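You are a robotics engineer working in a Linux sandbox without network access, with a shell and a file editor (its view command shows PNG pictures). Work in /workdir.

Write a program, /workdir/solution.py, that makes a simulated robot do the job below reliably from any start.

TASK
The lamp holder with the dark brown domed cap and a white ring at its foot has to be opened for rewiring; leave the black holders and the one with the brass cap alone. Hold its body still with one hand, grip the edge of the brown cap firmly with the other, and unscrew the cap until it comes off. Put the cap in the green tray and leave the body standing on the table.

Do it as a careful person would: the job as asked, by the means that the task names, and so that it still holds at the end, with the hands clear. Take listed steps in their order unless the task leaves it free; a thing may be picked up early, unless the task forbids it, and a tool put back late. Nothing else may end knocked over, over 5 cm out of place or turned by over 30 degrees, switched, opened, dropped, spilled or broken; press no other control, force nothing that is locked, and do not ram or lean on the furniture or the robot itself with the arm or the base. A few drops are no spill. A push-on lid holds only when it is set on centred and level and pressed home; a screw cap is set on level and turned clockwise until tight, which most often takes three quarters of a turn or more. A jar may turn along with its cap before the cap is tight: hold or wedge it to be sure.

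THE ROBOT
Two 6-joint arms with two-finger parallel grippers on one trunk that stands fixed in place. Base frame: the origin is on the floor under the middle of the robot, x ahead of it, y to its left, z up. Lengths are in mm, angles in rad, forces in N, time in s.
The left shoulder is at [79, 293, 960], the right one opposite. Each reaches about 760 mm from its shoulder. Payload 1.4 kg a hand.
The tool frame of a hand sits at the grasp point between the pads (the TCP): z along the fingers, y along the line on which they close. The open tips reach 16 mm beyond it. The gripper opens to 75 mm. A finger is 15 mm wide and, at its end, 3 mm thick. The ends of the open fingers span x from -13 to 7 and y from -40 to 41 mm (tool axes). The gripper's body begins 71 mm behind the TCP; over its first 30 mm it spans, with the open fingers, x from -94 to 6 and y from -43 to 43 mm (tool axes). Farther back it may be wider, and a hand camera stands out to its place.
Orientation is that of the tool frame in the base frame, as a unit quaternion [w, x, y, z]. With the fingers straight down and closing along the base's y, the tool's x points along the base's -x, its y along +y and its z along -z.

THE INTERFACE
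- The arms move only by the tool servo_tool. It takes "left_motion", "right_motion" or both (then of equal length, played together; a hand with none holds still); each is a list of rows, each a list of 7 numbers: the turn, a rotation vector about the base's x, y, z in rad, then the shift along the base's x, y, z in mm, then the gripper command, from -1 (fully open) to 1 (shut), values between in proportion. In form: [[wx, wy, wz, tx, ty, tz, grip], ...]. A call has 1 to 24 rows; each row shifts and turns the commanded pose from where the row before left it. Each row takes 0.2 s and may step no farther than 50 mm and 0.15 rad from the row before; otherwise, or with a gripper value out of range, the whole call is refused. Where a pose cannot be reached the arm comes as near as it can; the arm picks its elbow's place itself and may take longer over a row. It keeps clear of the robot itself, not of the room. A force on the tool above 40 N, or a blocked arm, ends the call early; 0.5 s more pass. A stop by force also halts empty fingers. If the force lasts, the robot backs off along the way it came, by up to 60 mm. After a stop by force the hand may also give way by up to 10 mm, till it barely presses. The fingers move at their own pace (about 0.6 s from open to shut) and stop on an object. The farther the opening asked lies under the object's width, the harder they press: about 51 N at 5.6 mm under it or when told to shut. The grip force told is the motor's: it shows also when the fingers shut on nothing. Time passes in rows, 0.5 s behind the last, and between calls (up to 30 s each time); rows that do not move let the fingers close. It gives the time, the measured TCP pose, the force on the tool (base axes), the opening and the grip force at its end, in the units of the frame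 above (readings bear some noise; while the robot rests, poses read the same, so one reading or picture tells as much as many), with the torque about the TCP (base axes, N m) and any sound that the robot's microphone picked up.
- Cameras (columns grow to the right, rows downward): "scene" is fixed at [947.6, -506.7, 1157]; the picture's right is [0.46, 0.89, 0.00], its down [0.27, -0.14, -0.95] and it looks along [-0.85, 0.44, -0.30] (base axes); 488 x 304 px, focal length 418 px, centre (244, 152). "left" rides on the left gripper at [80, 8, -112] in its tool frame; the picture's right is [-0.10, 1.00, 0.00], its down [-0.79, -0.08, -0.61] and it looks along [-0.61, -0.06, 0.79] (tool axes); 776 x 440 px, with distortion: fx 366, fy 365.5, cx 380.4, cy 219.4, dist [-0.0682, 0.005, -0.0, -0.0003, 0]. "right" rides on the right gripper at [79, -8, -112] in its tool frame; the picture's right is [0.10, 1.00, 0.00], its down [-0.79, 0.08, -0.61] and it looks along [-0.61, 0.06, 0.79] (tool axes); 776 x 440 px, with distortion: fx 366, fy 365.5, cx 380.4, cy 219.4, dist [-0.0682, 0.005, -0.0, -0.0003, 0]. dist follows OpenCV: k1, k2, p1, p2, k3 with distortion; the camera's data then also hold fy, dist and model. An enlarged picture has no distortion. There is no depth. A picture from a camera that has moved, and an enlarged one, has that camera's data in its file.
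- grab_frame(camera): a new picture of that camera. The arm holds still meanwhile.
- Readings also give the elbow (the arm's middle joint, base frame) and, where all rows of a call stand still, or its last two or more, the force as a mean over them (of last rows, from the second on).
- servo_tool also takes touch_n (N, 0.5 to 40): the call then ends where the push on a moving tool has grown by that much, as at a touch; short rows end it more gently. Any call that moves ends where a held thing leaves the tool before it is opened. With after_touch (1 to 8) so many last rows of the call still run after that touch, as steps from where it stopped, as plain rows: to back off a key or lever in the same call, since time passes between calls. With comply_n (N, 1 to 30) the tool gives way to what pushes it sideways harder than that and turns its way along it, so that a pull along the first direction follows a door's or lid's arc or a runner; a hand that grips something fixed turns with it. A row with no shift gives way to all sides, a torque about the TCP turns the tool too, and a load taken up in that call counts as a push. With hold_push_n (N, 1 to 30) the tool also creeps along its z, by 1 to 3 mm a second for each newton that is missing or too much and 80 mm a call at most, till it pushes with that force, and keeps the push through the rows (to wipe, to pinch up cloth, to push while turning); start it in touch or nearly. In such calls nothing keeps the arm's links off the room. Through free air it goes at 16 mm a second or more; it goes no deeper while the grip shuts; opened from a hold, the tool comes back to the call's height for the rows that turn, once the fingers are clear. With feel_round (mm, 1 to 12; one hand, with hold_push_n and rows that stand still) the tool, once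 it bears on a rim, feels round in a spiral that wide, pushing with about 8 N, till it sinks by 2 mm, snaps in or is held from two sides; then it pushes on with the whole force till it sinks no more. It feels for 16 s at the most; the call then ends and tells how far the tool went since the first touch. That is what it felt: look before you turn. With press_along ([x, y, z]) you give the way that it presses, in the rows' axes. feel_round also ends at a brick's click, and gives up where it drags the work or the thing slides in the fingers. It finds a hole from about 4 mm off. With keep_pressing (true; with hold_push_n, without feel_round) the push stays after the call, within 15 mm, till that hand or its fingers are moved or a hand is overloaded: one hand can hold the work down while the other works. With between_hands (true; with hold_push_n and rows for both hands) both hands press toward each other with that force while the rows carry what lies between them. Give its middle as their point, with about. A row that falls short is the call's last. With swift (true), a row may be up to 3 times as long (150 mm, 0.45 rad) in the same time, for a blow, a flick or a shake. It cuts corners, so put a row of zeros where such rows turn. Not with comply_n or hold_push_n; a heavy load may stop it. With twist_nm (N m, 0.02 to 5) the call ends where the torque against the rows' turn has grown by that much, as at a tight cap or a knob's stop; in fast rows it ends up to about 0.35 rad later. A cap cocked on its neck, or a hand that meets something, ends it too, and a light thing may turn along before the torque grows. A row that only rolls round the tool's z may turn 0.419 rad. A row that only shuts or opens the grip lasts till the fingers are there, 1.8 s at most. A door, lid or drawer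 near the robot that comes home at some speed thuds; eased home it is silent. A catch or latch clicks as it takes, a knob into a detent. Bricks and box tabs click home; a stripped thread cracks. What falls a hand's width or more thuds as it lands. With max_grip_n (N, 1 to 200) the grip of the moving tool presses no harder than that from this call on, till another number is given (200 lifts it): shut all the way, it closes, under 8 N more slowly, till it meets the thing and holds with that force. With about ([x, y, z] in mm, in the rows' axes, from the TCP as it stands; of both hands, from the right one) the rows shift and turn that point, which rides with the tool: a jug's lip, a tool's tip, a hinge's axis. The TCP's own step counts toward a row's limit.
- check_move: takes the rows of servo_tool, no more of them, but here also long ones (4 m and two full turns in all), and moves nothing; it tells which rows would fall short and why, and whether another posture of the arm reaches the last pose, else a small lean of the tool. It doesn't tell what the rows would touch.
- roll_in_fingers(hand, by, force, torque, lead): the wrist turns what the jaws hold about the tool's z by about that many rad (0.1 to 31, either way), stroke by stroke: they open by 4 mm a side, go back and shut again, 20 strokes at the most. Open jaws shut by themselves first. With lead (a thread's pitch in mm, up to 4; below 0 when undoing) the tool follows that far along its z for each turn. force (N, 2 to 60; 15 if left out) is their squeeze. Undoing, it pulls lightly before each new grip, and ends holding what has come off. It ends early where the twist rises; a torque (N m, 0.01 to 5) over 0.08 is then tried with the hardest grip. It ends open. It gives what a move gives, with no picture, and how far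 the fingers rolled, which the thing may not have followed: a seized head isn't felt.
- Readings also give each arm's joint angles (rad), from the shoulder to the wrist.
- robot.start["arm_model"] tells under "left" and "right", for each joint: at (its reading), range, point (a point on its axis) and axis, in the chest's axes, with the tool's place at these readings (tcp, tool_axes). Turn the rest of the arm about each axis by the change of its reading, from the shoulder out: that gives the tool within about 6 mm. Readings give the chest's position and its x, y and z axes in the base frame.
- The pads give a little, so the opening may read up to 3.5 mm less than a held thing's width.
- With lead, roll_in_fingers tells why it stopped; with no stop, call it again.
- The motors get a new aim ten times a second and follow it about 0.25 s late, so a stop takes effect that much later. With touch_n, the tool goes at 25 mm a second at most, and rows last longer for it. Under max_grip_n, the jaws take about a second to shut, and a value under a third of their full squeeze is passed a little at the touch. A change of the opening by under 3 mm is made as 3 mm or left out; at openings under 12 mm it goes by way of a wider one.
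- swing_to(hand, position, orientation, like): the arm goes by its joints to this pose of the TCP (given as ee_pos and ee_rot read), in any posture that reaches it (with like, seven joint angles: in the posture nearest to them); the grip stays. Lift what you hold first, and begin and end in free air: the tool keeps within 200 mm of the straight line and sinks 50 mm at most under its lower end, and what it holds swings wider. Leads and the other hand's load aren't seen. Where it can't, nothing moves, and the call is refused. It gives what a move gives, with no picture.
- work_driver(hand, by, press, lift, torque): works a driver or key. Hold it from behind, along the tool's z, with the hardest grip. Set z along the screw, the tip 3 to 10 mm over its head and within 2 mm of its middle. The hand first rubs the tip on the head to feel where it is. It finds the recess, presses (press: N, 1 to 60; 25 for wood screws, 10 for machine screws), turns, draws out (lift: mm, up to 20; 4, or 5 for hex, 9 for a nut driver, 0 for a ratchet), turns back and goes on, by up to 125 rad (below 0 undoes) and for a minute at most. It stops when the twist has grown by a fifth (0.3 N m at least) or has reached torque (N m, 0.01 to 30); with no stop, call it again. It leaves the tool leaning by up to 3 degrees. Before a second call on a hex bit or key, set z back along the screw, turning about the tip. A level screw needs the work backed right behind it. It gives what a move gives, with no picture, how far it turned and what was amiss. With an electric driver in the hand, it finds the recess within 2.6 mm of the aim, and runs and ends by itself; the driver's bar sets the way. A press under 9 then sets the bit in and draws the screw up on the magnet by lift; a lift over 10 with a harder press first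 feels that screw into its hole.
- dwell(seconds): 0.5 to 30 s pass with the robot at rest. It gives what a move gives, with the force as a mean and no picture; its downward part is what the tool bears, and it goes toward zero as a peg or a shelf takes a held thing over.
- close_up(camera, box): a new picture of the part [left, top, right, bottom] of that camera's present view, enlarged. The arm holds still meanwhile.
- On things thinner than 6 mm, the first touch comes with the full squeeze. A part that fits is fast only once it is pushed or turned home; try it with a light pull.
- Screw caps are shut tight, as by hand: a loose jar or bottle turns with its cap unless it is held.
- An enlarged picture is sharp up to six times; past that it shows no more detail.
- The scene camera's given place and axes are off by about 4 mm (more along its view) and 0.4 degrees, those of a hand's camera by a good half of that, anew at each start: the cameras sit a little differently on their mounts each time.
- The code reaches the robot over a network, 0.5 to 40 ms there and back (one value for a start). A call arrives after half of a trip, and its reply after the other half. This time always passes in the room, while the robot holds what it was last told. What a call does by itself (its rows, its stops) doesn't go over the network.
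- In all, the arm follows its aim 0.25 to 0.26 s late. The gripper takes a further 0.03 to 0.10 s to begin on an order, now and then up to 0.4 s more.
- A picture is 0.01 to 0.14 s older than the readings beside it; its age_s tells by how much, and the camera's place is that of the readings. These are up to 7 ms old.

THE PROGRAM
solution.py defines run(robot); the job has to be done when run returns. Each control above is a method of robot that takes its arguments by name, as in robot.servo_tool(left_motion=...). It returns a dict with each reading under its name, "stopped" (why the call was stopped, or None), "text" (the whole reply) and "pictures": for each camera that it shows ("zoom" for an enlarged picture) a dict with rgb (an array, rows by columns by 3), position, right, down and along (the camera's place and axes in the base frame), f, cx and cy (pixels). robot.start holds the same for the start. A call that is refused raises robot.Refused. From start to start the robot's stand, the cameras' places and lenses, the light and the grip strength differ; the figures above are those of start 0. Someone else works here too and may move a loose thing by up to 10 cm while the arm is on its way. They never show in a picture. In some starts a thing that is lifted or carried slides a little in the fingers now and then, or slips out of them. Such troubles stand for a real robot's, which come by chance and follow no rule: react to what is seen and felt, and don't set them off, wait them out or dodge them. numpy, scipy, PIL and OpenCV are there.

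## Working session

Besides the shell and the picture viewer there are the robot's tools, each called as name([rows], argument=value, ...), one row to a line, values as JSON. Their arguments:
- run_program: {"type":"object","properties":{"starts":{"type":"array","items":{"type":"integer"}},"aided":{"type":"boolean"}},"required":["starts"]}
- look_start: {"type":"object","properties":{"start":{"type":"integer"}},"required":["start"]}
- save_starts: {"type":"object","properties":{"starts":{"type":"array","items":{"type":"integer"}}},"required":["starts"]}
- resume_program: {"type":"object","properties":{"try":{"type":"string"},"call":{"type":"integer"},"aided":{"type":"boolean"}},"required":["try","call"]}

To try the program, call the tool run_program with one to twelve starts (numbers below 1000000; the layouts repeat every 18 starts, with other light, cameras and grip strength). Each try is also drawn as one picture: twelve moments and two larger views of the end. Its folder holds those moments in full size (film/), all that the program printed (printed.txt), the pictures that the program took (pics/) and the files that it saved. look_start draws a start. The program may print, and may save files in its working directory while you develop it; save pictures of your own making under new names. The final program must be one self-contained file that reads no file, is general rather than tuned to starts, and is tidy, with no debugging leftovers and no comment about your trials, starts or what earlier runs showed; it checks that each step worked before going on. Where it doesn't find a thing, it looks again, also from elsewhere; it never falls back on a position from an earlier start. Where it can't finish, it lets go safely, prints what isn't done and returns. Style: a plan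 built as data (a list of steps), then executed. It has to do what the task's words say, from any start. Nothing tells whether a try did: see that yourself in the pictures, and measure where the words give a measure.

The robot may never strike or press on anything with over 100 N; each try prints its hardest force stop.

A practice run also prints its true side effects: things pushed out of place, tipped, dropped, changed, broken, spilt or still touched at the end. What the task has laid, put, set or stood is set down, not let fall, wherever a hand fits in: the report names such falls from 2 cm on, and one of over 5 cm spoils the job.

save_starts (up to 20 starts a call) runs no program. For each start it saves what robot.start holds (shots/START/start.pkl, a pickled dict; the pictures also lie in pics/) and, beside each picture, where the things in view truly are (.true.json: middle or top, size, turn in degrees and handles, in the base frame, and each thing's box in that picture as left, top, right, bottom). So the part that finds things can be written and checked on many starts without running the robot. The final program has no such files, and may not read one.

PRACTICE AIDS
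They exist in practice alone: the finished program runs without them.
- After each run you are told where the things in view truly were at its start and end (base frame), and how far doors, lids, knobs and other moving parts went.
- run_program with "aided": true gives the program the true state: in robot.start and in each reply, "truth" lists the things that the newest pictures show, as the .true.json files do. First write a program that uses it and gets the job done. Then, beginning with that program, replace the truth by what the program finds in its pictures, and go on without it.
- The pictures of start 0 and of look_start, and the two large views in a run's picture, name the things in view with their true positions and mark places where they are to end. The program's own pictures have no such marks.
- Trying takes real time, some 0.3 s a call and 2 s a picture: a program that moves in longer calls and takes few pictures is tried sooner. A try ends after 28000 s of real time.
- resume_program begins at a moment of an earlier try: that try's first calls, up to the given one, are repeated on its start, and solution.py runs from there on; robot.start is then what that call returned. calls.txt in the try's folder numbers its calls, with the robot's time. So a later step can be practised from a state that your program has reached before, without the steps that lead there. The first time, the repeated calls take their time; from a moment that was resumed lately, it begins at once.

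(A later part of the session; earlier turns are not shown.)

```bash
cd /workdir && cat src/a_base.py src/c_arm.py
```

```text
"""Unscrews the cap of the brown lamp holder and lays it in the green tray."""
from collections import namedtuple
from contextlib import suppress

import cv2
import numpy as np
from scipy.optimize import least_squares
from scipy.spatial.transform import Rotation

UP = np.array([0.0, 0.0, 1.0])

# Outlines as (radius, height) from foot to top. Creases are circles on the flank that show as edges:
# (radius, height, 1 or -1 where the side toward the foot is the brighter or the darker one).
# Rims are such circles on top, signed by their outer side as they glint from straight above.
BODY = np.array([(18.0, 0.0), (18.0, 6.7), (16.3, 6.9), (16.3, 26.9), (17.1, 27.0), (17.1, 33.1)])
INSERT = np.array([(13.2, 33.2), (13.2, 35.5), (10.0, 35.6), (10.0, 38.3)])
CAP = np.array([(17.65, 0.0), (17.65, 2.1), (17.15, 2.4), (17.1, 4.7), (16.7, 7.7), (15.65, 10.7),
                (13.8, 13.7), (11.1, 16.1), (6.1, 18.1), (6.1, 20.2), (6.8, 20.3), (6.8, 23.7)])
BODY_CREASES = ((16.3, 6.9, 1),)
INSERT_CREASES = ((13.2, 33.3, -1),)
CAP_RIMS = ((4.8, 23.7, 1), (6.7, 23.7, -1))
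CAP_MOUTH = ((15.8, 0.0, 1),)
CAP_SEAT, CAP_MIDDLE = 33.3, 4.0
# The ways in which a loose cap can rest: its tilt, and the azimuth of that tilt's axis.
CAP_RESTS = [(0, 0), (178, 0)] + [(125, azimuth) for azimuth in range(0, 360, 30)]
TRAY = np.array([110.0, 130.0, 28.0])

# The corner of a fingertip on the camera's side, in the tool frame of shut fingers.
TIP = np.array([5.5, 0.0, 15.5])
# Edges of a finger's silhouette: from, to, and the way out of the finger.
FINGER_EDGES = np.array([
    [(4.4, 0.06, 15.5), (-4.6, 0.06, 15.5), (0, -1, 0)],
    [(-7.1, 0.06, 13.8), (-20.0, 0.06, -1.2), (0, -1, 0)],
    [(5.5, 3.03, 13.9), (5.5, 6.3, -4.5), (0, 1, 0)],
    [(5.5, 1.0, 15.4), (5.5, 2.1, 15.4), (0.7, 0, 0.7)]])
# How far each joint trails its command through friction, in rad.
JOINT_LAG = np.array([0.0035, 0.012, 0.009, 0.009, 0.007, 0.006])


class Trouble(Exception):
    """A step did not have its effect."""


def unit(v):
    v = np.asarray(v, float)
    return v / np.maximum(np.linalg.norm(v, axis=-1, keepdims=True), 1e-9)


def turn(rotvec):
    return Rotation.from_rotvec(rotvec).as_matrix()


def rotvec(rotation):
    return Rotation.from_matrix(rotation).as_rotvec()


def heading(degrees):
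    return np.array([np.cos(np.radians(degrees)), np.sin(np.radians(degrees)), 0.0])


def frame(position=(0, 0, 0), rotation=np.eye(3)):
    pose = np.eye(4)
    pose[:3, :3], pose[:3, 3] = rotation, position
    return pose


def place(pose, points):
    return np.asarray(points, float) @ pose[:3, :3].T + pose[:3, 3]


def standing(foot, axis):
    """The frame of a round thing from its foot and its axis."""
    cross = np.cross(UP, axis)
    return frame(foot, turn(unit(cross) * np.arctan2(np.linalg.norm(cross), axis[2])))


def posture(azimuth, lean, tip=(0, 0, 0)):
    """A tool pose with level jaws and its fingertips at tip.

    The camera is on the side opposite to the azimuth; a lean above zero tips it up over the
    fingertips, one below zero tips it down behind them. Angles are in degrees.
    """
    rotation = turn(np.radians(azimuth) * UP) @ turn((0, np.radians(lean), 0)) @ np.diag([-1.0, 1, -1])
    return frame(np.asarray(tip, float) - rotation @ TIP, rotation)


def grasp(azimuth, lean, height, past):
    """A posture at a standing thing, its fingertips so high and so far past the axis."""
    return posture(azimuth, lean, height * UP - np.sign(lean) * past * heading(azimuth))


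def raised(pose, height):
    return frame(height * UP) @ pose


def backed(pose, distance):
    """A tool pose drawn back along its fingers."""
    return pose @ frame(-distance * UP)


def tip_gap(pose, other):
    return np.linalg.norm(place(pose, TIP) - place(other, TIP))


def angle_gap(pose, other):
    return np.degrees(np.linalg.norm(rotvec(pose[:3, :3] @ other[:3, :3].T)))


class Hand:
    """One arm with its gripper and its camera. All poses are in the terms of this arm's readings."""

    def __init__(self, robot, name, readings):
        self.robot, self.name, self.readings = robot, name, readings
        self.aim = self.pose
        self.grip = -1.0
        self.lead = JOINT_LAG.copy()
        model = robot.start["arm_model"][name]
        self.moving = np.ptp(model["range"], axis=1) > 0
        self.chain = [np.array(model[key], float)[self.moving] for key in ("at", "point", "axis")]
        self.tool = np.array(model["tcp"], float)
        self.base = self.chain[1][0] + robot.start["chest position"]
        self.lens = View(robot.start["pictures"][name])
        self.lens_pose = self.pose
        self.lens_shift = np.zeros(3)
        self.last_view = self.lens

    @property
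    def pose(self):
        w, x, y, z = self.readings[self.name + "_ee_rot"]
        return frame(self.readings[self.name + "_ee_pos"], Rotation.from_quat((x, y, z, w)).as_matrix())

    @property
    def opening(self):
        return self.readings[self.name + "_opening"]

    @property
    def tip(self):
        return place(self.pose, TIP)

    @property
    def holding(self):
        return self.grip > 0 and self.opening > 12

    def azimuth_to(self, point):
        """The azimuth at which the arm reaches straight out to a point."""
        return np.degrees(np.arctan2(point[1] - self.base[1], point[0] - self.base[0]))

    def call(self, control, **arguments):
        try:
            reply = getattr(self.robot, control)(**arguments)
        except self.robot.Refused as refusal:
            self.aim = self.pose
            raise Trouble(f"the robot refused: {refusal}") from refusal
        self.readings.update(reply)
        return reply

    def jacobian(self, joints):
        """Turn and shift of the tool for each joint."""
        moved, points, axes = np.eye(4), [], []
        for angle, at, point, axis in zip(joints, *self.chain):
            points.append(place(moved, point))
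            axes.append(moved[:3, :3] @ axis)
            rotation = turn(unit(axis) * (angle - at))
            moved = moved @ frame(point - rotation @ point, rotation)
        return np.hstack([axes, np.cross(axes, place(moved, self.tool) - points)]).T

    def joint_step(self, joints, start, end):
        weight = np.repeat([200.0, 1.0], 3)
        jacobian = self.jacobian(joints) * weight[:, None]
        return np.linalg.solve(jacobian.T @ jacobian + 25 * np.eye(6), jacobian.T @ (row(start, end) * weight))

    def follow(self, aims, **options):
        """Sends the commanded pose through these poses."""
        rows = []
        for aim in aims:
            step = row(self.aim, aim)
            parts = int(max(np.linalg.norm(step[:3]) / 0.14, np.linalg.norm(step[3:]) / 45)) + 1
            rows += [[*map(float, step / parts), self.grip]] * parts
            self.aim = aim
        for first in range(0, len(rows), 24):
            reply = self.call("servo_tool", **{self.name + "_motion": rows[first:first + 24]}, **options)
            if reply["stopped"] or "out of reach" in reply["text"]:
                self.aim = self.pose
                raise Trouble(f"the {self.name} hand was stopped: {reply['stopped'] or 'out of reach'}")

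    def move(self, target, speed=25.0, free=True):
        """Takes the fingertips straight to a pose, leading each joint by as much as its friction holds back.

        What a free move falls short corrects both these leads and the record of the commanded pose.
        """
        start = self.pose
        spin = rotvec(target[:3, :3] @ start[:3, :3].T)
        count = int(max(tip_gap(start, target) / speed, np.linalg.norm(spin) / min(0.012 * speed, 0.11))) + 1
        joints = np.array(self.readings[self.name + "_joint angles"])[self.moving]
        owed, way, travel, before, aims = np.zeros(6), np.zeros(6), np.zeros(6), start, []
        for share in np.arange(1, count + 1) / count:
            rotation = turn(share * spin) @ start[:3, :3]
            tip = (1 - share) * place(start, TIP) + share * place(target, TIP)
            pose = frame(tip - rotation @ TIP, rotation)
            step = self.joint_step(joints, before, pose)
            joints, owed, before = joints + step, owed + step, pose
            way = np.where(np.abs(owed) > 0.12 * JOINT_LAG + 0.0004, np.sign(owed), way)
            owed[way == np.sign(owed)] = 0
            travel = np.where(travel * way > 0, travel + step, step)
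            aims.append(stepped(pose, self.jacobian(joints) @ (self.lead * way)))
        self.follow(aims)
        if free:
            short = np.clip(self.joint_step(joints, self.pose, target), -JOINT_LAG, JOINT_LAG) * (travel * way > JOINT_LAG)
            self.lead = np.clip(self.lead + 0.2 * short * way, 0.4 * JOINT_LAG, 2.5 * JOINT_LAG)
            self.aim = stepped(self.aim, -0.2 * self.jacobian(joints) @ short)
            DEBUG('learn', self, short, way)
        DEBUG('move', self, target)
        if free and tip_gap(self.pose, target) > 14:
            raise Trouble(f"the {self.name} hand does not get to its aim")

    def settle(self, target, speed=8.0, within=2.0):
        """Moves to a pose and corrects what the arm falls short of it."""
        for _ in range(3):
            self.move(target, speed)
            if tip_gap(self.pose, target) < within:
                break

    def touch_down(self, most):
        """Lowers the hand till the table stops it; tells whether it did."""
        start = self.pose
        for depth in np.arange(3.0, most + 6, 3.0):
            self.move(raised(start, -depth), 3.0, free=False)
            if place(self.pose, TIP)[2] - place(start, TIP)[2] + depth > 3.5:
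                self.follow([self.pose])
                return True
        return False

    def set_opening(self, opening, force=200):
        """Opens or shuts the fingers while the arm rests."""
        self.grip = float(np.clip(1 - opening / 37.5, -1, 1))
        rest = self.pose
        for _ in range(6):
            before = self.opening
            self.follow([rest] * 2, max_grip_n=force)
            if abs(self.opening - opening) < 2 or abs(self.opening - before) < 0.3:
                break

    def take(self, force, what):
        """Shuts the fingers on the holder or on one of its parts."""
        self.set_opening(0, force)
        self.check_hold(what)

    def check_hold(self, what):
        if not 20 < self.opening < 40:
            raise Trouble(f"the {self.name} hand does not hold {what}")

    def draw_back(self):
        """Opens the fingers and takes them off the work."""
        self.set_opening(max(self.opening, 52))
        self.move(backed(self.pose, 80), 12)

    def view(self, picture):
        return View(picture, self.pose[:3, :3] @ self.lens_shift)

    def look(self):
        return self.view(self.call("grab_frame", camera=self.name)["pictures"][self.name])

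    def look_at(self, point, radius):
        """An enlarged view of a ball of space."""
        point = place(self.lens_pose @ np.linalg.inv(self.pose), point)
        size = np.array([self.lens.width, self.lens.height])
        half = size / 2 * np.clip(2 * radius * self.lens.scale(point) / size[1], 0.2, 1)
        middle = np.clip(self.lens.project(point), half, size - half)
        box = [int(v) for v in (*(middle - half), *(middle + half))]
        return self.view(self.call("close_up", camera=self.name, box=box)["pictures"]["zoom"])

    def calibrate(self):
        """Finds the true place of the camera on the hand; tells whether the fingertips showed well enough."""
        self.lens_shift = np.zeros(3)
        view = self.look_at(place(self.pose, (0, 0, 8)), 0.3 * self.opening + 14)
        shift, share = camera_shift(view, self.pose, self.opening)
        DEBUG('note', f'{self.name} lens {shift} {share:.2f}')
        self.lens_shift = shift
        return share > 0.72

    def locate(self, guess, spread, lean_spread, lift=0.0, lift_spread=0.0, least=0.45):
        """The frame of the holder near a guess and the lift of its cap."""
        view = self.look_at(place(guess, 28 * UP), 36 + spread)
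        DEBUG('data', view.position, guess, lift, spread, lean_spread, lift_spread)
        found, lift, share = fit_holder(view, guess, lift, spread, lean_spread, lift_spread)
        DEBUG('note', f'{self.name} sees foot {found[:3, 3]} moved {found[:3, 3] - guess[:3, 3]} axis {np.degrees(found[:2, 2])} lift {lift and round(lift, 2)} share {share:.2f}')
        if share < least or colours(view, found, 15, 28, 40).mean() > np.percentile(view.grey, 90) - 0.4:
            raise Trouble("the holder is not where it was seen")
        self.last_view = view
        return found, lift

    def locate_cap(self, guesses, spread):
        """The frame of the loose cap near one of these guesses, which all lie close together."""
        view = self.look_at(guesses[0][:3, 3], 32 + spread)
        for guess in guesses:
            cap, share = fit_cap(view, guess, spread)
            DEBUG('note', f'{self.name} sees cap {cap[:3, 3]} moved {cap[:3, 3] - guess[:3, 3]} axis {cap[:3, 2] * 10} share {share:.2f}')
            if share > 0.58:
                return cap
        raise Trouble("the cap is not where it was seen")

    def seek(self, view, feet, lift):
        """The frame of the brown holder if it stands at one of these feet in a wide view, else None."""
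        height = holder_shape(lift)[0][-1, 1]
        for foot in dark_spots(view, feet, holder_darkness, height):
            rough, _, share = fit_holder(view, frame(true_range(view, foot, lift)), lift, 12, 4, 0)
            DEBUG('note', f'candidate {rough[:3, 3]} share {share:.2f} dark {holder_darkness(view, rough[:3, 3], height):.2f}')
            if share > 0.56:
                with suppress(Trouble):
                    found, _ = self.locate(rough, 20, 4, lift)
                    if lift is None or is_brown_holder(self.last_view, found):
                        return found
        return None

    def survey(self, start, end):
        """Looks aslant over the table between two points; yields where a cap or a bare body may be."""
        self.set_opening(75)
        for share, swing in ((0, 0), (0.5, 0), (1, 0), (0.7, -25), (0.7, 25), (0.2, -25), (0.2, 25)):
            aim = (1 - share) * start + share * end
            with suppress(Trouble):
                self.move(backed(posture(self.azimuth_to(aim) + swing, -30, aim), 140))
            yield from dark_spots(self.look(), floor_grid(aim + 6 * UP, 140, 4.0), part_darkness, CAP[-1, 1]) + [aim]

    def approach(self, holder, grip, way, stages, lift):
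        """Nears a grip on the holder in stages of (distance, doubt), and looks anew at each."""
        for distance, spread in stages:
            target = frame(distance * way) @ holder @ grip
            self.settle(target, 25 if tip_gap(self.pose, target) > 70 else 9, 2 + distance / 25)
            holder, _ = self.locate(holder, spread, 4, lift)
        return holder


def row(start, end):
    """Turn and shift from one pose to another."""
    return np.concatenate([rotvec(end[:3, :3] @ start[:3, :3].T), end[:3, 3] - start[:3, 3]])



def stepped(pose, step):
    """A pose after such a turn and shift."""
    return frame(pose[:3, 3] + step[3:], turn(step[:3]) @ pose[:3, :3])
```

```bash
cd /workdir && cat src/b_vis.py src/b2_find.py src/z_debug.py src/x_restore.py
```

```text
class View:
    """A picture together with the geometry of its camera."""

    def __init__(self, picture, shift=(0, 0, 0)):
        self.rgb = np.asarray(picture["rgb"])
        self.height, self.width = self.rgb.shape[:2]
        self.position = np.asarray(picture["position"], float) + shift
        u, _, vt = np.linalg.svd(np.array([picture[k] for k in ("right", "down", "along")], float))
        self.axes = u @ vt
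        self.focal = np.array([picture["f"], picture.get("fy") or picture["f"]], float)
        self.centre = np.array([picture["cx"], picture["cy"]], float)
        dist = picture.get("dist")
        self.k1, self.k2 = (0.0, 0.0) if dist is None else dist[:2]
        self.tone = cv2.GaussianBlur(np.log(self.rgb.astype(np.float32) + 25), (0, 0), 0.7)
        self.grey = self.tone.mean(-1)

    def project(self, points):
        local = (np.asarray(points, float) - self.position) @ self.axes.T
        xy = local[..., :2] / np.maximum(local[..., 2:], 1e-3)
        r2 = np.minimum((xy ** 2).sum(-1, keepdims=True), 3.0)
        return xy * (1 + self.k1 * r2 + self.k2 * r2 ** 2) * self.focal + self.centre

    def ray(self, pixels):
        seen = (np.asarray(pixels, float) - self.centre) / self.focal
        xy = seen
        for _ in range(6):
            r2 = (xy ** 2).sum(-1, keepdims=True)
            xy = seen / (1 + self.k1 * r2 + self.k2 * r2 ** 2)
        return unit(np.concatenate([xy, np.ones_like(xy[..., :1])], -1) @ self.axes)

    def inside(self, pixels, margin=2):
        return ((pixels > margin) & (pixels < (self.width - margin, self.height - margin))).all(-1)

    def scale(self, point):
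        """Pixels per mm at a point."""
        return self.focal[0] / max((point - self.position) @ self.axes[2], 1.0)

    def sample(self, pixels, image=None):
        image = self.tone if image is None else image
        flat = np.asarray(pixels, np.float32).reshape(-1, 2) - 0.5
        count = len(flat)
        flat = np.resize(flat, (-(-count // 1024) * 1024, 2)).reshape(-1, 1024, 2)
        values = cv2.remap(image, flat, None, cv2.INTER_LINEAR, borderMode=cv2.BORDER_REPLICATE)
        return values.reshape(-1, *image.shape[2:])[:count].reshape(*pixels.shape[:-1], *image.shape[2:])


def holder_shape(lift):
    """Profile, creases and rims of the holder with its cap so far up; None stands for no cap."""
    if lift is None:
        return np.vstack([BODY, INSERT]), BODY_CREASES + INSERT_CREASES, ()
    rim = CAP_SEAT + max(lift, 0.0)
    neck = [INSERT[0], (INSERT[0, 0], rim - 0.05)]
    return np.vstack([BODY, neck, CAP + (0, rim)]), BODY_CREASES, np.add(CAP_RIMS, (0, rim, 0))


def round_outline(eye, foot, axis, profile, creases, rims):
    """Visible edges of a round thing: points, the way out across each, and the sign of the step."""
    towards = eye - foot
    eye_z = towards @ axis
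    radial = towards - eye_z * axis
    eye_r = max(np.linalg.norm(radial), 1e-3)
    e1 = unit(radial + 1e-6 * np.cross(axis, (1, 0.3, 0)))
    axes = np.array([e1, np.cross(axis, e1), axis])
    step = np.diff(profile, axis=0)
    slope = np.arctan2(-step[:, 0], step[:, 1])
    rows = []

    def dark(r, z):
        return int(z > BODY[2, 1] and (r > INSERT[0, 0] or z > INSERT[-1, 1]))

    def circle(r, z):
        phi = np.linspace(-np.pi, np.pi, max(12, int(r * 6)), endpoint=False)
        return phi, np.arctan((eye_r * np.cos(phi) - r) / (z - eye_z + 1e-6))

    for k, (r, z) in enumerate(profile):
        low = slope[k - 1] if k else -np.pi / 2
        high = slope[k] if k < len(slope) else np.pi / 2
        if high > low:
            phi, lean = circle(r, z)
            keep = (lean >= low) & (lean <= high)
            rows += [(r, z, a, b, dark(r, z)) for a, b in zip(phi[keep], lean[keep])]
        length = np.linalg.norm(step[k]) if k < len(slope) else 0
        if length > 1.5:
            count = int(length / 1.1)
            for r1, z1 in profile[k] + np.outer((np.arange(count) + 0.5) / count, step[k]):
                c = (r1 + np.tan(high) * (z1 - eye_z)) / eye_r
                if abs(c) < 1:
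                    rows += [(r1, z1, s * np.arccos(c), high, dark(r1, z1)) for s in (1, -1)]
    for r, z, sign in creases:
        for phi, lean in zip(*circle(r, z)):
            if eye_r * np.cos(phi) > r + 0.25 * eye_r:
                rows.append((r, z, phi, lean + np.pi * (lean > 0), sign))
    for r, z, sign in rims:
        if abs(eye_z - z) > 0.3 * eye_r:
            rows += [(r, z, a, b, sign * (eye_z - z > 2.5 * eye_r)) for a, b in zip(*circle(r, z))]
    r, z, phi, lean, signs = np.array(rows).T
    points = np.stack([r * np.cos(phi), r * np.sin(phi), z], -1)
    across = np.stack([np.cos(lean) * np.cos(phi), np.cos(lean) * np.sin(phi), np.sin(lean)], -1)
    way = unit((eye_r, 0, eye_z) - points)
    path = points[:, None] + way[:, None] * np.arange(1.0, 70, 1.0)[:, None]
    solid = np.interp(path[..., 2], profile[:, 1], profile[:, 0], left=0, right=0)
    seen = (np.hypot(path[..., 0], path[..., 1]) > solid - 0.12).all(1)
    return foot + points[seen] @ axes, across[seen] @ axes, signs[seen]


def find_edges(view, pixels, normals, signs, reach):
    """Offset along each normal of the best edge within reach, and its strength."""
    steps = np.arange(-np.ceil(reach) - 1, np.ceil(reach) + 1.1, 0.5)
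    along = np.stack([-normals[:, 1], normals[:, 0]], -1)
    line = pixels[:, None] + normals[:, None] * steps[:, None]
    tone = np.mean([view.sample(line + along[:, None] * s) for s in (-2.0, -1.0, 0.0, 1.0, 2.0)], 0)
    change = tone[:, 4:] - tone[:, :-4]
    steps = steps[2:-2]
    strength = np.sqrt((change ** 2).mean(-1))
    strength = np.where(change.mean(-1) * signs[:, None] < 0, 0.35 * strength, strength)
    peak = np.zeros_like(strength, bool)
    peak[:, 1:-1] = (strength[:, 1:-1] >= strength[:, :-2]) & (strength[:, 1:-1] >= strength[:, 2:])
    merit = np.where(peak, np.sqrt(strength) * np.exp(-0.5 * (steps / (0.8 * reach)) ** 2), 0)
    best = merit.argmax(1).clip(1, len(steps) - 2)
    rows = np.arange(len(pixels))
    a, b, c = (strength[rows, best + k] for k in (-1, 0, 1))
    fine = 0.25 * (a - c) / np.minimum(a - 2 * b + c, -1e-6)
    return steps[best] + fine.clip(-0.3, 0.3), np.where(merit[rows, best] > 0, b, 0)


def image_normals(view, points, across):
    pixels = view.project(points)
    tangent = np.cross(across, points - view.position)
    along = unit(view.project(points + 0.1 * unit(tangent)) - pixels)
    normals = np.stack([-along[:, 1], along[:, 0]], -1)
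    outward = ((view.project(points + 0.1 * across) - pixels) * normals).sum(-1, keepdims=True)
    return pixels, normals * np.sign(outward)


def fit_edges(view, outline, prior, reaches):
    """Moves an outline onto the picture's edges.

    outline(x) gives points, directions and signs for the parameters x, and how each parameter
    moves each point; prior is (start, mean, sigma).
    Returns the parameters and the share of the outline that was found.
    """
    x, mean, sigma = (np.array(v, float) for v in prior)
    for reach in reaches:
        points, across, signs, motions = outline(x)
        scale = view.scale(points.mean(0))
        pixels, normals = image_normals(view, points, across)
        usable = view.inside(pixels, 4)
        if usable.sum() < 15:
            return x, 0.0
        points, pixels, normals, signs = points[usable], pixels[usable], normals[usable], signs[usable]
        offsets, strength = find_edges(view, pixels, normals, signs, max(reach * scale, 1.6))
        moved = points + 0.01 * motions[:, usable]
        jacobian = ((view.project(moved) - pixels) * normals).sum(-1).T / 0.01
        trust = np.clip((strength - 0.02) / 0.2, 0, 1)
        noise = max(0.3 * reach * scale, 0.55)
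        delta = np.zeros_like(x)
        for _ in range(5):
            residual = offsets - jacobian @ delta
            weight = trust / (1 + (residual / noise) ** 2) ** 2 / (2.5 * noise) ** 2
            information = (jacobian.T * weight) @ jacobian + np.diag(sigma ** -2)
            delta = np.linalg.solve(information, (jacobian.T * weight) @ offsets + (mean - x) / sigma ** 2)
        x = x + delta
    found = (np.abs(residual) < 2 * noise) & (strength > 0.05)
    DEBUG('fit', pixels, normals, offsets, found, points, residual / scale)
    return x, found.mean()


def match_outline(view, points, across, signs, moves, slack):
    """How well an outline lies on the picture's edges, give or take a slack, after each of these moves."""
    normals = image_normals(view, points, across)[1]
    gap = max(slack * view.scale(points.mean(0)), 1.2)
    soft = cv2.GaussianBlur(view.grey, (0, 0), 0.6 * gap)
    placed = view.project(points + moves)
    change = view.sample(placed + gap * normals, soft) - view.sample(placed - gap * normals, soft)
    merit = np.where(signs != 0, change * signs, 0.5 * np.abs(change)).clip(-0.15, 0.45)
    return (merit * view.inside(placed)).mean(1)


def best_shifts(view, outline, side, depth, count=1):
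    """The shifts across and along the line of sight, well apart from each other, that suit an outline best."""
    points, across, signs = (v[::2] for v in outline[:3])
    sight = unit(points.mean(0) - view.position)
    right = unit(np.cross(view.axes[1], sight))
    steps = np.stack(np.meshgrid(side, side, depth), -1).reshape(-1, 3)
    shifts = steps @ np.array([right, np.cross(sight, right), sight])
    score, best = match_outline(view, points, across, signs, shifts[:, None], 0.7 * (side[1] - side[0])), []
    while len(best) < count and score.max() > -1:
        best.append(shifts[score.argmax()])
        score[np.linalg.norm((steps - steps[score.argmax()])[:, :2], axis=1) < 5] = -1
    return best


def fit_round(view, guess, shape, spread, lean_spread, lift_spread=0.0):
    """A round thing near a guess; shape(rise) gives its profile and creases with the cap risen by so much.

    Returns its frame, that rise, and the share of its outline that shows.
    """
    middle, leans = place(guess, CAP_SEAT * UP), guess[:3, :2].T
    sigma = [spread] * 3 + [np.radians(lean_spread)] * 2 + [max(lift_spread, 0.01)]

    def pose(x):
        axis = turn(x[3:5] @ leans) @ guess[:3, 2]
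        return middle + x[:3] - CAP_SEAT * axis, axis

    def outline(x):
        foot, axis = pose(x)
        points, across, signs = round_outline(view.position, foot, axis, *shape(x[5]))
        motions = [*(np.tile(way, (len(points), 1)) for way in np.eye(3)),
                   *(np.cross(way, points - middle - x[:3]) for way in leans),
                   np.outer((points - foot) @ axis > CAP_SEAT - 0.05, axis)]
        return points, across, signs, np.array(motions)

    def refine(x):
        x[:3] += best_shifts(view, outline(x), np.arange(-2, 2.1, 0.7), np.linspace(-1, 1, 7) * min(spread, 8))[0]
        *edges, motions = outline(x)
        tilts = floor_grid(np.zeros(3), 2, 0.25).reshape(-1, 3)[:, :2]
        score = match_outline(view, *edges, np.tensordot(tilts * sigma[3], motions[3:5], 1), 0.45)
        x[3:5] += tilts[(score - 0.002 * (tilts ** 2).sum(1)).argmax()] * sigma[3]
        return fit_edges(view, outline, (x, np.zeros(6), sigma), (1.5, 1.5, 1.0, 0.7, 0.5, 0.4))

    def starts():
        side, depth = np.arange(-spread, spread + 0.1, 1.5), np.linspace(-1, 1, 5) * min(spread, 24)
        roll = leans @ unit(middle - view.position) * np.radians(max(lean_spread, 3))
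        for way, count in ((0, 6), (1, 2), (-1, 2)):
            x = np.array([0, 0, 0, *way * roll, 0])
            yield from (np.append(shift, x[3:]) for shift in best_shifts(view, outline(x), side, depth, count))

    best = np.zeros(6), 0.0
    for x in starts():
        best = max(best, refine(x), key=lambda fit: fit[1])
        if best[1] > 0.62:
            break
    return standing(*pose(best[0])), best[0][5], best[1]


def fit_holder(view, guess, lift, spread, lean_spread, lift_spread=0.0):
    """The holder near a guess: its frame, the lift of its cap, and the share of its outline that shows."""
    if lift is None:
        found, _, share = fit_round(view, guess, lambda _: holder_shape(None), spread, lean_spread)
        return found, None, share
    found, rise, share = fit_round(view, guess, lambda rise: holder_shape(lift + rise), spread, lean_spread, lift_spread)
    return found, max(lift + rise, 0.0), share


def camera_shift(view, pose, opening):
    """Where a hand's camera truly sits against its given place, told by the fingertips (tool axes)."""
    steps = np.linspace(0, 1, 9)[:, None, None]
    start, end, out = FINGER_EDGES.transpose(1, 0, 2)
    along = unit(end - start)
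    out = unit(out - (out * along).sum(-1, keepdims=True) * along)
    points = (start + steps * (end - start)).reshape(-1, 3) + (0, opening / 2, 0)
    across = np.tile(out, (len(steps), 1))
    tangents = np.tile(along, (len(steps), 1))
    points, across, tangents = (np.vstack([v, v * (1, -1, 1)]) for v in (points, across, tangents))
    points, across, tangents = place(pose, points), across @ pose[:3, :3].T, tangents @ pose[:3, :3].T
    square = unit(np.cross(tangents, points - view.position))
    across = square * np.sign((square * across).sum(-1, keepdims=True))
    signs = np.ones(len(points))
    start = best_shifts(view, (points, across, signs), np.arange(-8, 8.1, 0.8), (-5, 0, 5))[0]
    motions = np.tile(np.eye(3)[:, None], (1, len(points), 1))
    shift, share = fit_edges(view, lambda x: (points + x, across, signs, motions),
                             (start, np.zeros(3), np.full(3, 3.0)), (1.2, 0.8, 0.5, 0.4))
    return -shift @ pose[:3, :3], share


# The tone from which on a picture is overexposed.
GLARE = np.log(272)



def floor_grid(middle, reach, pitch):
    """Points of a level square about a middle."""
    side = np.arange(-reach, reach + 0.1, pitch)
    return middle + np.stack(np.meshgrid(side, side, (0.0,), indexing="ij"), -1)[:, :, 0]


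def shades(view, feet, offsets):
    """Brightness at offsets (toward the camera, across, up) from each foot; NaN outside the picture."""
    towards = unit((view.position - feet) * (1, 1, 0))
    axes = np.stack([towards, np.cross(UP, towards), np.broadcast_to(UP, feet.shape)], -2)
    pixels = view.project(feet[..., None, :] + np.asarray(offsets, float) @ axes)
    return np.where(view.inside(pixels), view.sample(pixels, view.grey), np.nan)


def holder_darkness(view, feet, height):
    """How much darker than its surroundings a holder of this height is at each of these feet."""
    levels = np.linspace(min(13, height / 2), height - 13, 3)
    inner = shades(view, feet, [(10 * (z < 30), side, z) for side in (-10, 0, 10) for z in levels])
    outer = shades(view, feet, [(0, side, z) for side in (-24, 24) for z in levels]
                   + [(a, side, z) for a, z in ((22, 0), (-19, height + 4)) for side in (-12, 12)])
    inner, outer = np.sort(inner, -1), np.sort(outer, -1)
    return np.nan_to_num(outer[..., 2] - inner[..., -2] + outer.mean(-1) - inner.mean(-1)) / 2


def part_darkness(view, feet, height):
    """How much darker than its surroundings a ball as large as the cap or the bare body is at each of these feet."""
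    circle = np.array([heading(azimuth) for azimuth in range(0, 360, 20)]) @ view.axes
    inner, outer = (view.sample(view.project(feet[..., None, :] + height / 2 * UP + offsets))[..., 1]
                    for offsets in (np.vstack([6 * circle[::2], 13 * circle]), 24 * circle))
    return (np.percentile(outer, 30, -1) - np.percentile(inner, 70, -1) + outer.mean(-1) - inner.mean(-1)) / 2


def dark_spots(view, feet, darkness, height):
    """The few places among these feet where a dark round thing most likely stands."""
    feet = feet.reshape(-1, 3)
    feet = feet[view.inside(view.project(feet))]
    if not len(feet):
        return []
    score, pixels, spots = darkness(view, feet, height), view.project(feet + height / 2 * UP), []
    while len(spots) < 4 and score.max() > 0.33:
        best = score.argmax()
        spots.append(feet[best])
        DEBUG('spot', feet[best], score[best])
        score[np.linalg.norm(pixels - pixels[best], axis=1) < 30 * view.scale(feet[best])] = 0
    return spots


def fit_cap(view, guess, spread):
    """The frame of the loose cap's middle near a guess, and the share of its outline that shows."""
    shape = CAP + (0, CAP_SEAT), (), np.add(CAP_RIMS + CAP_MOUTH, (0, CAP_SEAT, 0))
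    middle = frame((CAP_SEAT + CAP_MIDDLE) * UP)
    found, _, share = fit_round(view, guess @ np.linalg.inv(middle), lambda _: shape, spread, 6)
    return found @ middle, share


def cap_rests(foot):
    """The frames in which the loose cap may lie about a point of the table."""
    axes = [turn(np.radians(tilt) * heading(azimuth)) @ UP for tilt, azimuth in CAP_RESTS]
    return [standing(foot + CAP[-1, 1] / 2 * (UP - axis) + CAP_MIDDLE * axis, axis) for axis in axes]


def cap_foot(cap):
    """The point right below the cap's middle at the level of its lowest part."""
    drop = CAP[:, 0] * np.hypot(*cap[:2, 2]) - (CAP[:, 1] - CAP_MIDDLE) * cap[2, 2]
    return cap[:3, 3] - drop.max() * UP


def true_range(view, foot, lift):
    """Slides a foot along its line of sight till the holder's outline has the size that shows."""
    outline = round_outline(view.position, foot, UP, *holder_shape(lift))
    depth = np.linspace(-0.24, 0.24, 13) * np.linalg.norm(foot - view.position)
    return foot + best_shifts(view, outline, np.arange(-9, 9.1, 1.5), depth)[0]


def colours(view, holder, radius, height, arc):
    """The middling log colour on the near side of a circle round the holder."""
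    eye = place(np.linalg.inv(holder), view.position)
    angles = np.arctan2(eye[1], eye[0]) + np.radians(np.linspace(-arc, arc, 15))
    circle = np.stack([radius * np.cos(angles), radius * np.sin(angles), np.full(15, height)], -1)
    return np.median(view.sample(view.project(place(holder, circle))), 0)


def bare_table(view, table, foot, cells):
    """Which cells show the table's colour or the holder that stands at this foot, and which show at all."""
    pixels = view.project(cells)
    red, green, blue = np.moveaxis(view.sample(pixels), -1, 0)
    warm = red - blue > 0.35 * (table[0] - table[2])
    bare = (warm | (red > GLARE)) & (red > table[0] - 0.85) & (red > green - 0.02) & (red < green + 0.7)
    for height in range(0, 61, 10):
        middle = foot + height * UP
        bare |= np.linalg.norm(pixels - view.project(middle), axis=-1) < 27 * view.scale(middle)
    seen = view.inside(pixels)
    return bare & seen, seen


def green_outline(view):
    """Pixels along the outside of the largest green patch, without those at the picture's border or at a finger."""
    red, green, blue = np.moveaxis(cv2.GaussianBlur(view.tone, (0, 0), 1.0), -1, 0)
    mask = cv2.morphologyEx(np.uint8((green - red > 0.06) & (green - blue > 0.08)), cv2.MORPH_OPEN, np.ones((3, 3)))
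    joined = cv2.connectedComponents(cv2.dilate(mask, np.ones((9, 9))))[1] * mask
    sizes = np.bincount(joined.ravel(), minlength=2)[1:]
    if sizes.max() < 1500:
        raise Trouble("no green tray shows")
    patch = np.uint8(joined == 1 + sizes.argmax())
    pixels = np.vstack(cv2.findContours(patch, cv2.RETR_EXTERNAL, cv2.CHAIN_APPROX_NONE)[0])[:, 0]
    hull = cv2.convexHull(pixels)
    pixels = np.array([p for p in pixels[::3] + 0.0 if cv2.pointPolygonTest(hull, tuple(p), True) < 2]) + 0.5
    beyond = view.sample(pixels + 7 * unit(pixels - hull[:, 0].mean(0)))[:, 0]
    return pixels[view.inside(pixels, 3) & (beyond > np.percentile(red, 75) - 0.9)]


def fit_tray(view, level, level_spread):
    """The frame of the green tray, which stands on a table at about this level."""
    rays = view.ray(green_outline(view))
    rays = rays[rays[:, 2] < -0.1]
    if len(rays) < 25:
        raise Trouble("too little of the green tray shows")
    ranges = (level + TRAY[2] - view.position[2]) / rays[:, 2]
    (x, y), _, angle = cv2.minAreaRect(np.float32(view.position + ranges[:, None] * rays)[:, :2].copy())
    box = np.array([(a, b, c) for a in (-0.5, 0.5) for b in (-0.5, 0.5) for c in (0, 1)]) * TRAY

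    def misfit(p):
        corners = place(frame(p[:3], turn(p[3] * UP)), box) - view.position
        local = corners @ view.axes.T
        ring = corners[cv2.convexHull(np.float32(local[:, :2] / np.maximum(local[:, 2:], 1)), returnPoints=False)[:, 0]]
        outward = unit(np.cross(np.roll(ring, -1, 0), ring))
        return np.append((rays @ outward.T).max(1) * ranges / 5, (p[2] - level) / level_spread)

    best = min((least_squares(misfit, (x, y, level, np.radians(angle + side)), loss="cauchy", f_scale=0.5,
                              x_scale=(5, 5, 5, 0.1), diff_step=1e-4) for side in (0, 90)), key=lambda fit: fit.cost)
    share = np.mean(np.abs(best.fun) < 0.6)
    DEBUG('note', f'tray {best.x[:3]} yaw {np.degrees(best.x[3]):.0f} share {share:.2f} n {len(rays)}')
    DEBUG('tray', view.project(view.position + rays), np.abs(best.fun[:-1]) < 0.6, view.project(place(frame(best.x[:3], turn(best.x[3] * UP)), box)))
    if share < 0.6:
        raise Trouble("the green patch is not shaped like the tray")
    return frame(best.x[:3], turn(best.x[3] * UP))


def is_brown_holder(view, holder):
    """Whether a thing of the holder's shape has a white ring at its foot and a dark, brownish cap."""
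    ring = max((colours(view, holder, 17.8, z, 55) for z in (1.5, 3, 4.5, 6, 7.5)), key=lambda tone: tone[2])
    cap, table = colours(view, holder, 16, 42, 70), colours(view, holder, 32, 0, 100)
    DEBUG('note', f'ring {ring[2] - cap[2]:.2f} {ring[2] - ring[0] - table[2] + table[0]:.2f} cap {table[0] - cap[0]:.2f} {cap[0] - cap[2]:.2f}')
    white = ring[2] > cap[2] + 0.5 and ring[2] - ring[0] > table[2] - table[0] + 0.1
    return white and cap[0] < table[0] - 0.4 and cap[0] > cap[2] + 0.1


class TableMap:
    """How far each place on the table is from the nearest thing other than the holder."""

    PITCH = 4.0

    def __init__(self, views, foot):
        cells = floor_grid(np.array([400.0, -100.0, foot[2]]), 360, self.PITCH)
        around = floor_grid(foot, 80, 8.0)
        tones = np.vstack([view.sample(view.project(around))[view.inside(view.project(around))] for view in views])
        table = np.median(tones[tones[:, 0] > np.percentile(tones[:, 0], 80) - 0.6], 0)
        bare, seen = np.any([bare_table(view, table, foot, cells) for view in views], 0)
        taken = cv2.morphologyEx(np.uint8(seen & ~bare), cv2.MORPH_OPEN, np.ones((2, 2)))
        self.corner = cells[0, 0, :2]
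        self.room = cv2.distanceTransform(1 - taken, cv2.DIST_L2, 5) * self.PITCH
        DEBUG('data', self.room)

    def clearances(self, points):
        cells = np.rint((np.asarray(points)[:, :2] - self.corner) / self.PITCH).astype(int)
        return self.room[tuple(cells.clip(0, len(self.room) - 1).T)]

import pickle as _pickle
np.set_printoptions(precision=1, suppress=True, linewidth=200)
_LOG, _TXT, _STATES = [], open('trace.txt', 'w'), {}


def DEBUG(kind, *a):
    if kind == 'fit':
        if _LOG: _LOG[-1].setdefault('fits', []).append(a)
    elif kind == 'note':
        _TXT.write(f'[{len(_LOG) - 1}] {a[0]}\n')
        if _LOG: _LOG[-1].setdefault('notes', []).append(a[0])
    elif kind == 'capfit':
        if _LOG: _LOG[-1]['capfit'] = (a, _LOG[-1]['fits'][-1])
    elif kind == 'state':
        j = a[0]
        _STATES[_Spy.n] = _pickle.dumps(({k: (v.__dict__ if k == 'table' and v else v) for k, v in j.__dict__.items() if k not in ('left', 'right')},
                            [{k: getattr(h, k) for k in ('aim', 'grip', 'lead', 'lens_shift')} for h in (j.left, j.right)]))
    elif kind == 'learn':
        h = a[0]; h.bias = getattr(h, 'bias', 0) + 0.2 * a[1] / JOINT_LAG
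        _TXT.write(f"        ~{h.name[0]} short {a[1] / JOINT_LAG} way {a[2].astype(int)} lead {h.lead / JOINT_LAG} bias {h.bias}\n")
    elif kind == 'data':
        if _LOG: _LOG[-1].setdefault('data', []).append(a)
    elif kind == 'move':
        h, t = a; r = h.readings
        _TXT.write(f"   #{_Spy.n} {h.name[0]} t{r['time']:.0f} tip {place(h.pose, TIP)} err {place(h.pose, TIP) - place(t, TIP)} {angle_gap(h.pose, t):.1f}deg F {r[h.name + '_ft_force']} M {r[h.name + '_moment']} op {h.opening}\n")
    _TXT.flush()


class _Spy:
    n = 0

    def __init__(self, robot):
        self.robot, self.start, self.st = robot, dict(robot.start), dict(robot.start)
        self.Refused = robot.Refused

    def __getattr__(self, name):
        def call(**k):
            r = getattr(self.robot, name)(**k); _Spy.n += 1
            self.st.update(r)
            for cam, pic in r.get('pictures', {}).items():
                pic = dict(pic)
                _LOG.append(dict(name=k.get('camera', '') + ('_zoom' if cam == 'zoom' else ''), pic=pic, call=_Spy.n, st={a: b for a, b in self.st.items() if a != 'pictures'}))
            ex = [l for l in r['text'].split('\n') if 'stops so far' not in l and not l.startswith(('time', 'left_', 'right_', 'chest')) and 'allow a turn' not in l]
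            if ex and name not in ('close_up', 'grab_frame'): _TXT.write(f'   #{_Spy.n} !! {ex}\n')
            return r
        return call


_run = run


def run(robot):
    try:
        _run(_Spy(robot))
    finally:
        _TXT.flush()
        for e in _LOG:
            if 'fits' in e: e['fits'] = e['fits'][-1:]
        _pickle.dump(_LOG, open('log.pkl', 'wb'))
        _pickle.dump((_STATES, robot.start), open('states.pkl', 'wb'))

def restore(robot, folder, call):
    import pickle
    states, start = pickle.load(open(f'/workdir/runs/{folder}/states.pkl', 'rb'))
    now = dict(robot.start)
    robot.start.update(start)
    job = Job(robot)
    job.left.readings.update(now)
    known, hands = pickle.loads(states[max(k for k in states if k <= call)])
    if known['table']:
        table = TableMap.__new__(TableMap); table.__dict__.update(known['table']); known['table'] = table
    job.__dict__.update(known)
    for hand, values in zip((job.left, job.right), hands):
        hand.__dict__.update(values)
    return job
```

```bash
cd /workdir && ls runs | tr '\n' ' ' && for r in runs/019_start{14,100,103,107}; do echo $r; grep -A1 "pull " $r/trace.txt | grep -v '^--' | cut -c1-130 | tail -14; done
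```

```text
002_start1 003_start1 004_start1 005_start1 006_start1 007_start0 007_start1 007_start15 007_start2 007_start5 007_start9 008_start1 009_start1 010_start1 011_start1 012_start1 013_start0 013_start2 013_start3 013_start4 013_start5 013_start6 014_start4 015_start4 016_start4 017_start0 017_start10 017_start11 017_start12 017_start13 017_start14 017_start16 017_start17 017_start4 017_start5 017_start7 017_start8 018_start17 019_start100 019_start101 019_start102 019_start103 019_start104 019_start105 019_start106 019_start107 019_start108 019_start109 019_start14 019_start17 020_start107 021_start107 022_start107 023_start107 024_start107 025_start107 026_start107 runs/019_start14
[50] pull 12: left 3.3 gain 0.8 openings 33.1 34.4
   #187 l t177 tip [ 344.3 -201.8  803.6] err [-0.8  0.7 -0.7] 0.3deg F [0.2, -0.1, 2.2] M [0.06, 0.03, 0.02] op 33.1
[52] pull 12: left 3.3 gain 0.8 openings 32.9 34.4
   #196 l t185 tip [ 344.1 -200.4  803.9] err [-0.3  1.3 -0.6] 0.1deg F [0.0, 1.1, 3.8] M [0.12, 0.06, -0.02] op 32.9
[54] pull 12: left 3.0 gain 0.5 openings 33.1 34.4
   #205 l t193 tip [ 343.9 -201.7  804.1] err [-1.2  0.4 -0.7] 0.3deg F [-0.4, 0.3, 3.7] M [0.13, 0.03, -0.03] op 33.1
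[56] pull 12: left 2.9 gain 0.5 openings 32.9 34.4
   #214 l t201 tip [ 342.9 -201.7  805.1] err [-1.2  0.1 -0.5] 0.3deg F [1.8, -3.1, 1.3] M [0.04, 0.06, -0.06] op 32.9
[58] pull 12: left 2.8 gain 0.6 openings 33.1 34.4
   #223 l t210 tip [ 343.2 -201.4  805.4] err [-1.   0.3 -0.6] 0.3deg F [-0.3, 2.1, 1.1] M [-0.04, 0.0, 0.02] op 33.1
[60] pull 12: left 8.2 gain 8.2 openings 33.7 34.4
   #232 l t219 tip [ 342.2 -197.2  816.6] err [-1.4  2.5 -5.4] 1.0deg F [2.6, -3.3, -4.1] M [-0.07, -0.04, 0.03] op 33.7
[60] pull 18: left 12.6 gain 12.6 openings 33.7 34.4
   #233 l t220 tip [ 339.  -174.3  811.7] err [-1.3  1.  -3.9] 0.5deg F [2.8, -3.4, -3.0] M [0.07, 0.05, 0.07] op 33.7
runs/019_start100
[52] pull 12: left 2.8 gain 0.6 openings 33.3 34.5
   #191 l t184 tip [ 354.3 -182.9  808.7] err [-0.4  0.7 -0.7] 0.2deg F [-0.9, 0.5, 3.4] M [0.15, 0.1, -0.02] op 33.3
[54] pull 12: left 2.8 gain 0.4 openings 33.0 34.5
   #200 l t193 tip [ 354.8 -183.7  808.1] err [-0.7  0.7 -0.4] 0.4deg F [0.4, 0.4, 1.6] M [0.02, -0.01, 0.06] op 33.0
[56] pull 12: left 2.5 gain 0.2 openings 33.3 34.5
   #209 l t201 tip [ 354.  -183.4  808.4] err [-0.7  0.5 -0.9] 0.4deg F [-0.6, 3.7, 5.2] M [0.09, 0.08, -0.09] op 33.3
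[58] pull 12: left 3.4 gain 0.9 openings 33.3 34.5
   #218 l t210 tip [ 355.2 -181.5  808.5] err [ 0.5  1.3 -0.3] 0.3deg F [-1.5, 1.7, 2.4] M [0.07, 0.03, 0.09] op 33.3
[60] pull 12: left 3.3 gain 0.8 openings 33.9 34.5
   #227 l t219 tip [ 354.9 -181.8  806.4] err [-0.   0.4 -0.7] 0.2deg F [-1.9, 2.3, 5.3] M [0.15, 0.06, 0.02] op 33.9
[63] pull 12: left 7.6 gain 7.6 openings 33.0 34.5
   #239 l t230 tip [ 355.9 -184.2  823.3] err [-0.4  0.5 -3.3] 0.3deg F [1.8, -3.1, -2.7] M [-0.07, -0.06, -0.04] op 33.0
[63] pull 18: left 14.7 gain 14.7 openings 33.0 34.5
   #240 l t232 tip [ 353.3 -161.5  818.2] err [-0.7  0.7 -4.1] 0.5deg F [1.7, -3.2, -1.7] M [0.07, 0.04, 0.03] op 33.0
runs/019_start103
[106] pull 12: left 1.4 gain 0.6 openings 32.0 34.3
   #435 l t408 tip [ 411.  -187.4  806.2] err [-0.7 -0.5 -0.7] 0.4deg F [-1.9, 2.8, 3.8] M [0.1, 0.1, -0.18] op 32.0
[108] pull 12: left 0.8 gain 0.4 openings 31.6 34.3
   #444 l t416 tip [ 412.7 -187.2  806.7] err [ 0.7  0.6 -0.8] 0.7deg F [2.6, -0.7, 0.5] M [0.06, 0.08, -0.12] op 31.6
[110] pull 12: left 1.3 gain 0.2 openings 32.0 34.3
   #453 l t425 tip [ 412.4 -186.6  806.6] err [ 0.4  0.6 -0.7] 0.5deg F [0.4, -0.7, 0.9] M [0.11, 0.05, 0.0] op 32.0
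[112] pull 12: left 1.6 gain 0.5 openings 32.0 34.3
   #462 l t433 tip [ 411.5 -187.7  806.7] err [-0.7  0.2  0.1] 0.7deg F [-0.2, 2.3, 2.7] M [0.07, 0.07, -0.06] op 32.0
[115] pull 12: left 1.7 gain 0.5 openings 30.9 34.3
   #474 l t444 tip [ 410.6 -189.8  808.7] err [-1.   0.1 -0. ] 0.7deg F [-0.9, 2.0, 2.5] M [0.08, 0.05, -0.07] op 30.9
[118] pull 12: left 1.6 gain 0.6 openings 31.3 34.3
   #486 l t455 tip [ 410.3 -189.4  809.1] err [-0.6  0.3  0.2] 0.6deg F [2.0, -1.8, 0.6] M [0.11, 0.14, -0.04] op 31.3
[279] pull 12: left 2.9 gain 0.7 openings 31.3 34.3
   #1079 l t1022 tip [ 409.4 -189.6  806.6] err [ 0.   0.8 -0.6] 0.8deg F [-0.1, 2.0, 2.4] M [0.07, 0.09, -0.11] op 31.3
runs/019_start107
[191] pull 12: left 2.7 gain 0.7 openings 31.6 34.3
   #760 l t713 tip [ 397.8 -201.1  814. ] err [-1.3  0.2 -0.3] 0.3deg F [0.2, -0.6, 2.8] M [0.05, 0.07, -0.11] op 31.6
[194] pull 12: left 2.7 gain 0.3 openings 31.6 34.3
   #772 l t723 tip [ 397.6 -200.9  814.1] err [-1.   0.3 -0.1] 0.3deg F [1.3, -0.7, 3.5] M [0.09, 0.13, -0.21] op 31.6
[196] pull 12: left 3.4 gain 1.1 openings 31.3 34.3
   #781 l t732 tip [ 398.6 -201.4  813.4] err [-0.3  0.5 -0.5] 0.3deg F [1.4, -1.1, 2.9] M [0.11, 0.09, -0.12] op 31.3
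[199] pull 12: left 2.4 gain 0.8 openings 32.0 34.3
   #793 l t743 tip [ 396.8 -200.   812.9] err [-1.2 -0.3 -0.8] 0.4deg F [0.7, 0.8, 3.9] M [0.08, 0.08, -0.16] op 32.0
[201] pull 12: left 2.5 gain 0.7 openings 31.6 34.3
   #802 l t751 tip [ 399.9 -200.5  813.3] err [-0.6 -0.3 -0.3] 0.5deg F [0.3, 0.1, 1.5] M [0.07, 0.07, -0.08] op 31.6
[287] pull 12: left 2.1 gain 1.1 openings 31.6 34.3
   #1114 l t1042 tip [ 404.3 -203.   813.1] err [-1.3  1.   0.3] 0.8deg F [-1.0, 2.5, 4.0] M [0.16, 0.17, -0.2] op 31.6
[292] pull 12: left 2.8 gain 0.4 openings 31.6 34.3
   #1132 l t1058 tip [ 405.3 -201.3  813.9] err [-0.4  0.8 -0.1] 0.5deg F [1.2, -0.2, 3.1] M [0.04, 0.08, -0.07] op 31.6
```

```bash
cd /workdir && cat t34.py t30.py; cat lib.py | head -60
```

```text
from lib import *
import glob
def both(e,tag):
    d=[x for x in e.get('data',[]) if len(x)==6]
    pos,g,lift,sp,ls,lf=d[0]
    v=View(e['pic'],pos-e['pic']['position'])
    f,l,s=fit_holder(v,g,lift or 0.0,sp,ls,0); f2,_,s2=fit_holder(v,f,None,3,3)
    return f'{tag} {e["name"][0]} {s:.2f}/{s2:.2f}'
out=[]
for r in sorted(glob.glob('runs/019_start*')):
    L=pickle.load(open(r+'/log.pkl','rb'))
    for i,e in enumerate(L):
        d=[x for x in e.get('data',[]) if len(x)==6]
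        if d and d[0][3]==20 and i<210: out.append(both(e,f'{r[14:]}:{i}'))
print('; '.join(out)); out=[]
L=pickle.load(open('runs/025_start107/log.pkl','rb'))
print([both(L[i],str(i)) for i in (5,6,7)])
for r in sorted(glob.glob('runs/019_start*'))[:3]:
    L=pickle.load(open(r+'/log.pkl','rb'))
    for i,e in enumerate(L):
        d=[x for x in e.get('data',[]) if len(x)==6]
        if d and d[0][2] is None: out.append(both(e,f'{r[14:]}:{i}'))
print('bare', '; '.join(out))
import sys,re
for r in sys.argv[1:]:
    T=open(f'runs/{r}/trace.txt').read().split('\n')
    i0=[i for i,l in enumerate(T) if 'unscrew the cap' in l][0]
    print('==',r); k=0; out=''
    for i in range(i0,len(T)):
        l=T[i]
        if 'TROUBLE' in l or '==== lay' in l: break
        if 'stroke miss' in l:
            lift=re.search(r'lift (\S+)',T[i-1]).group(1); tip=l.split('holder')[1]
            m=T[i+1]
            if '#' in m and float(m.split('op ')[1])<40:
                k+=1
                s=f"{k:2d} lift {lift:5} tip{tip} "+m[m.index('err'):]
                if 'pull' in T[i+3]: s+=' | '+T[i+2][T[i+2].index(' F '):T[i+2].index(' M')]+T[i+3].split(':')[1][:22]
                if k<=int(24): print(s)
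exec(open('/workdir/src/a_base.py').read()+open('/workdir/src/b_vis.py').read()+open('/workdir/src/b2_find.py').read()+open('/workdir/src/c_arm.py').read())
import pickle
np.set_printoptions(precision=2,suppress=True,linewidth=170)
LAST={}
def DEBUG(kind,*a): LAST[kind]=a
def tool(st,h):
    w,x,y,z=st[h+'_ee_rot']; return frame(st[h+'_ee_pos'],Rotation.from_quat((x,y,z,w)).as_matrix())
```

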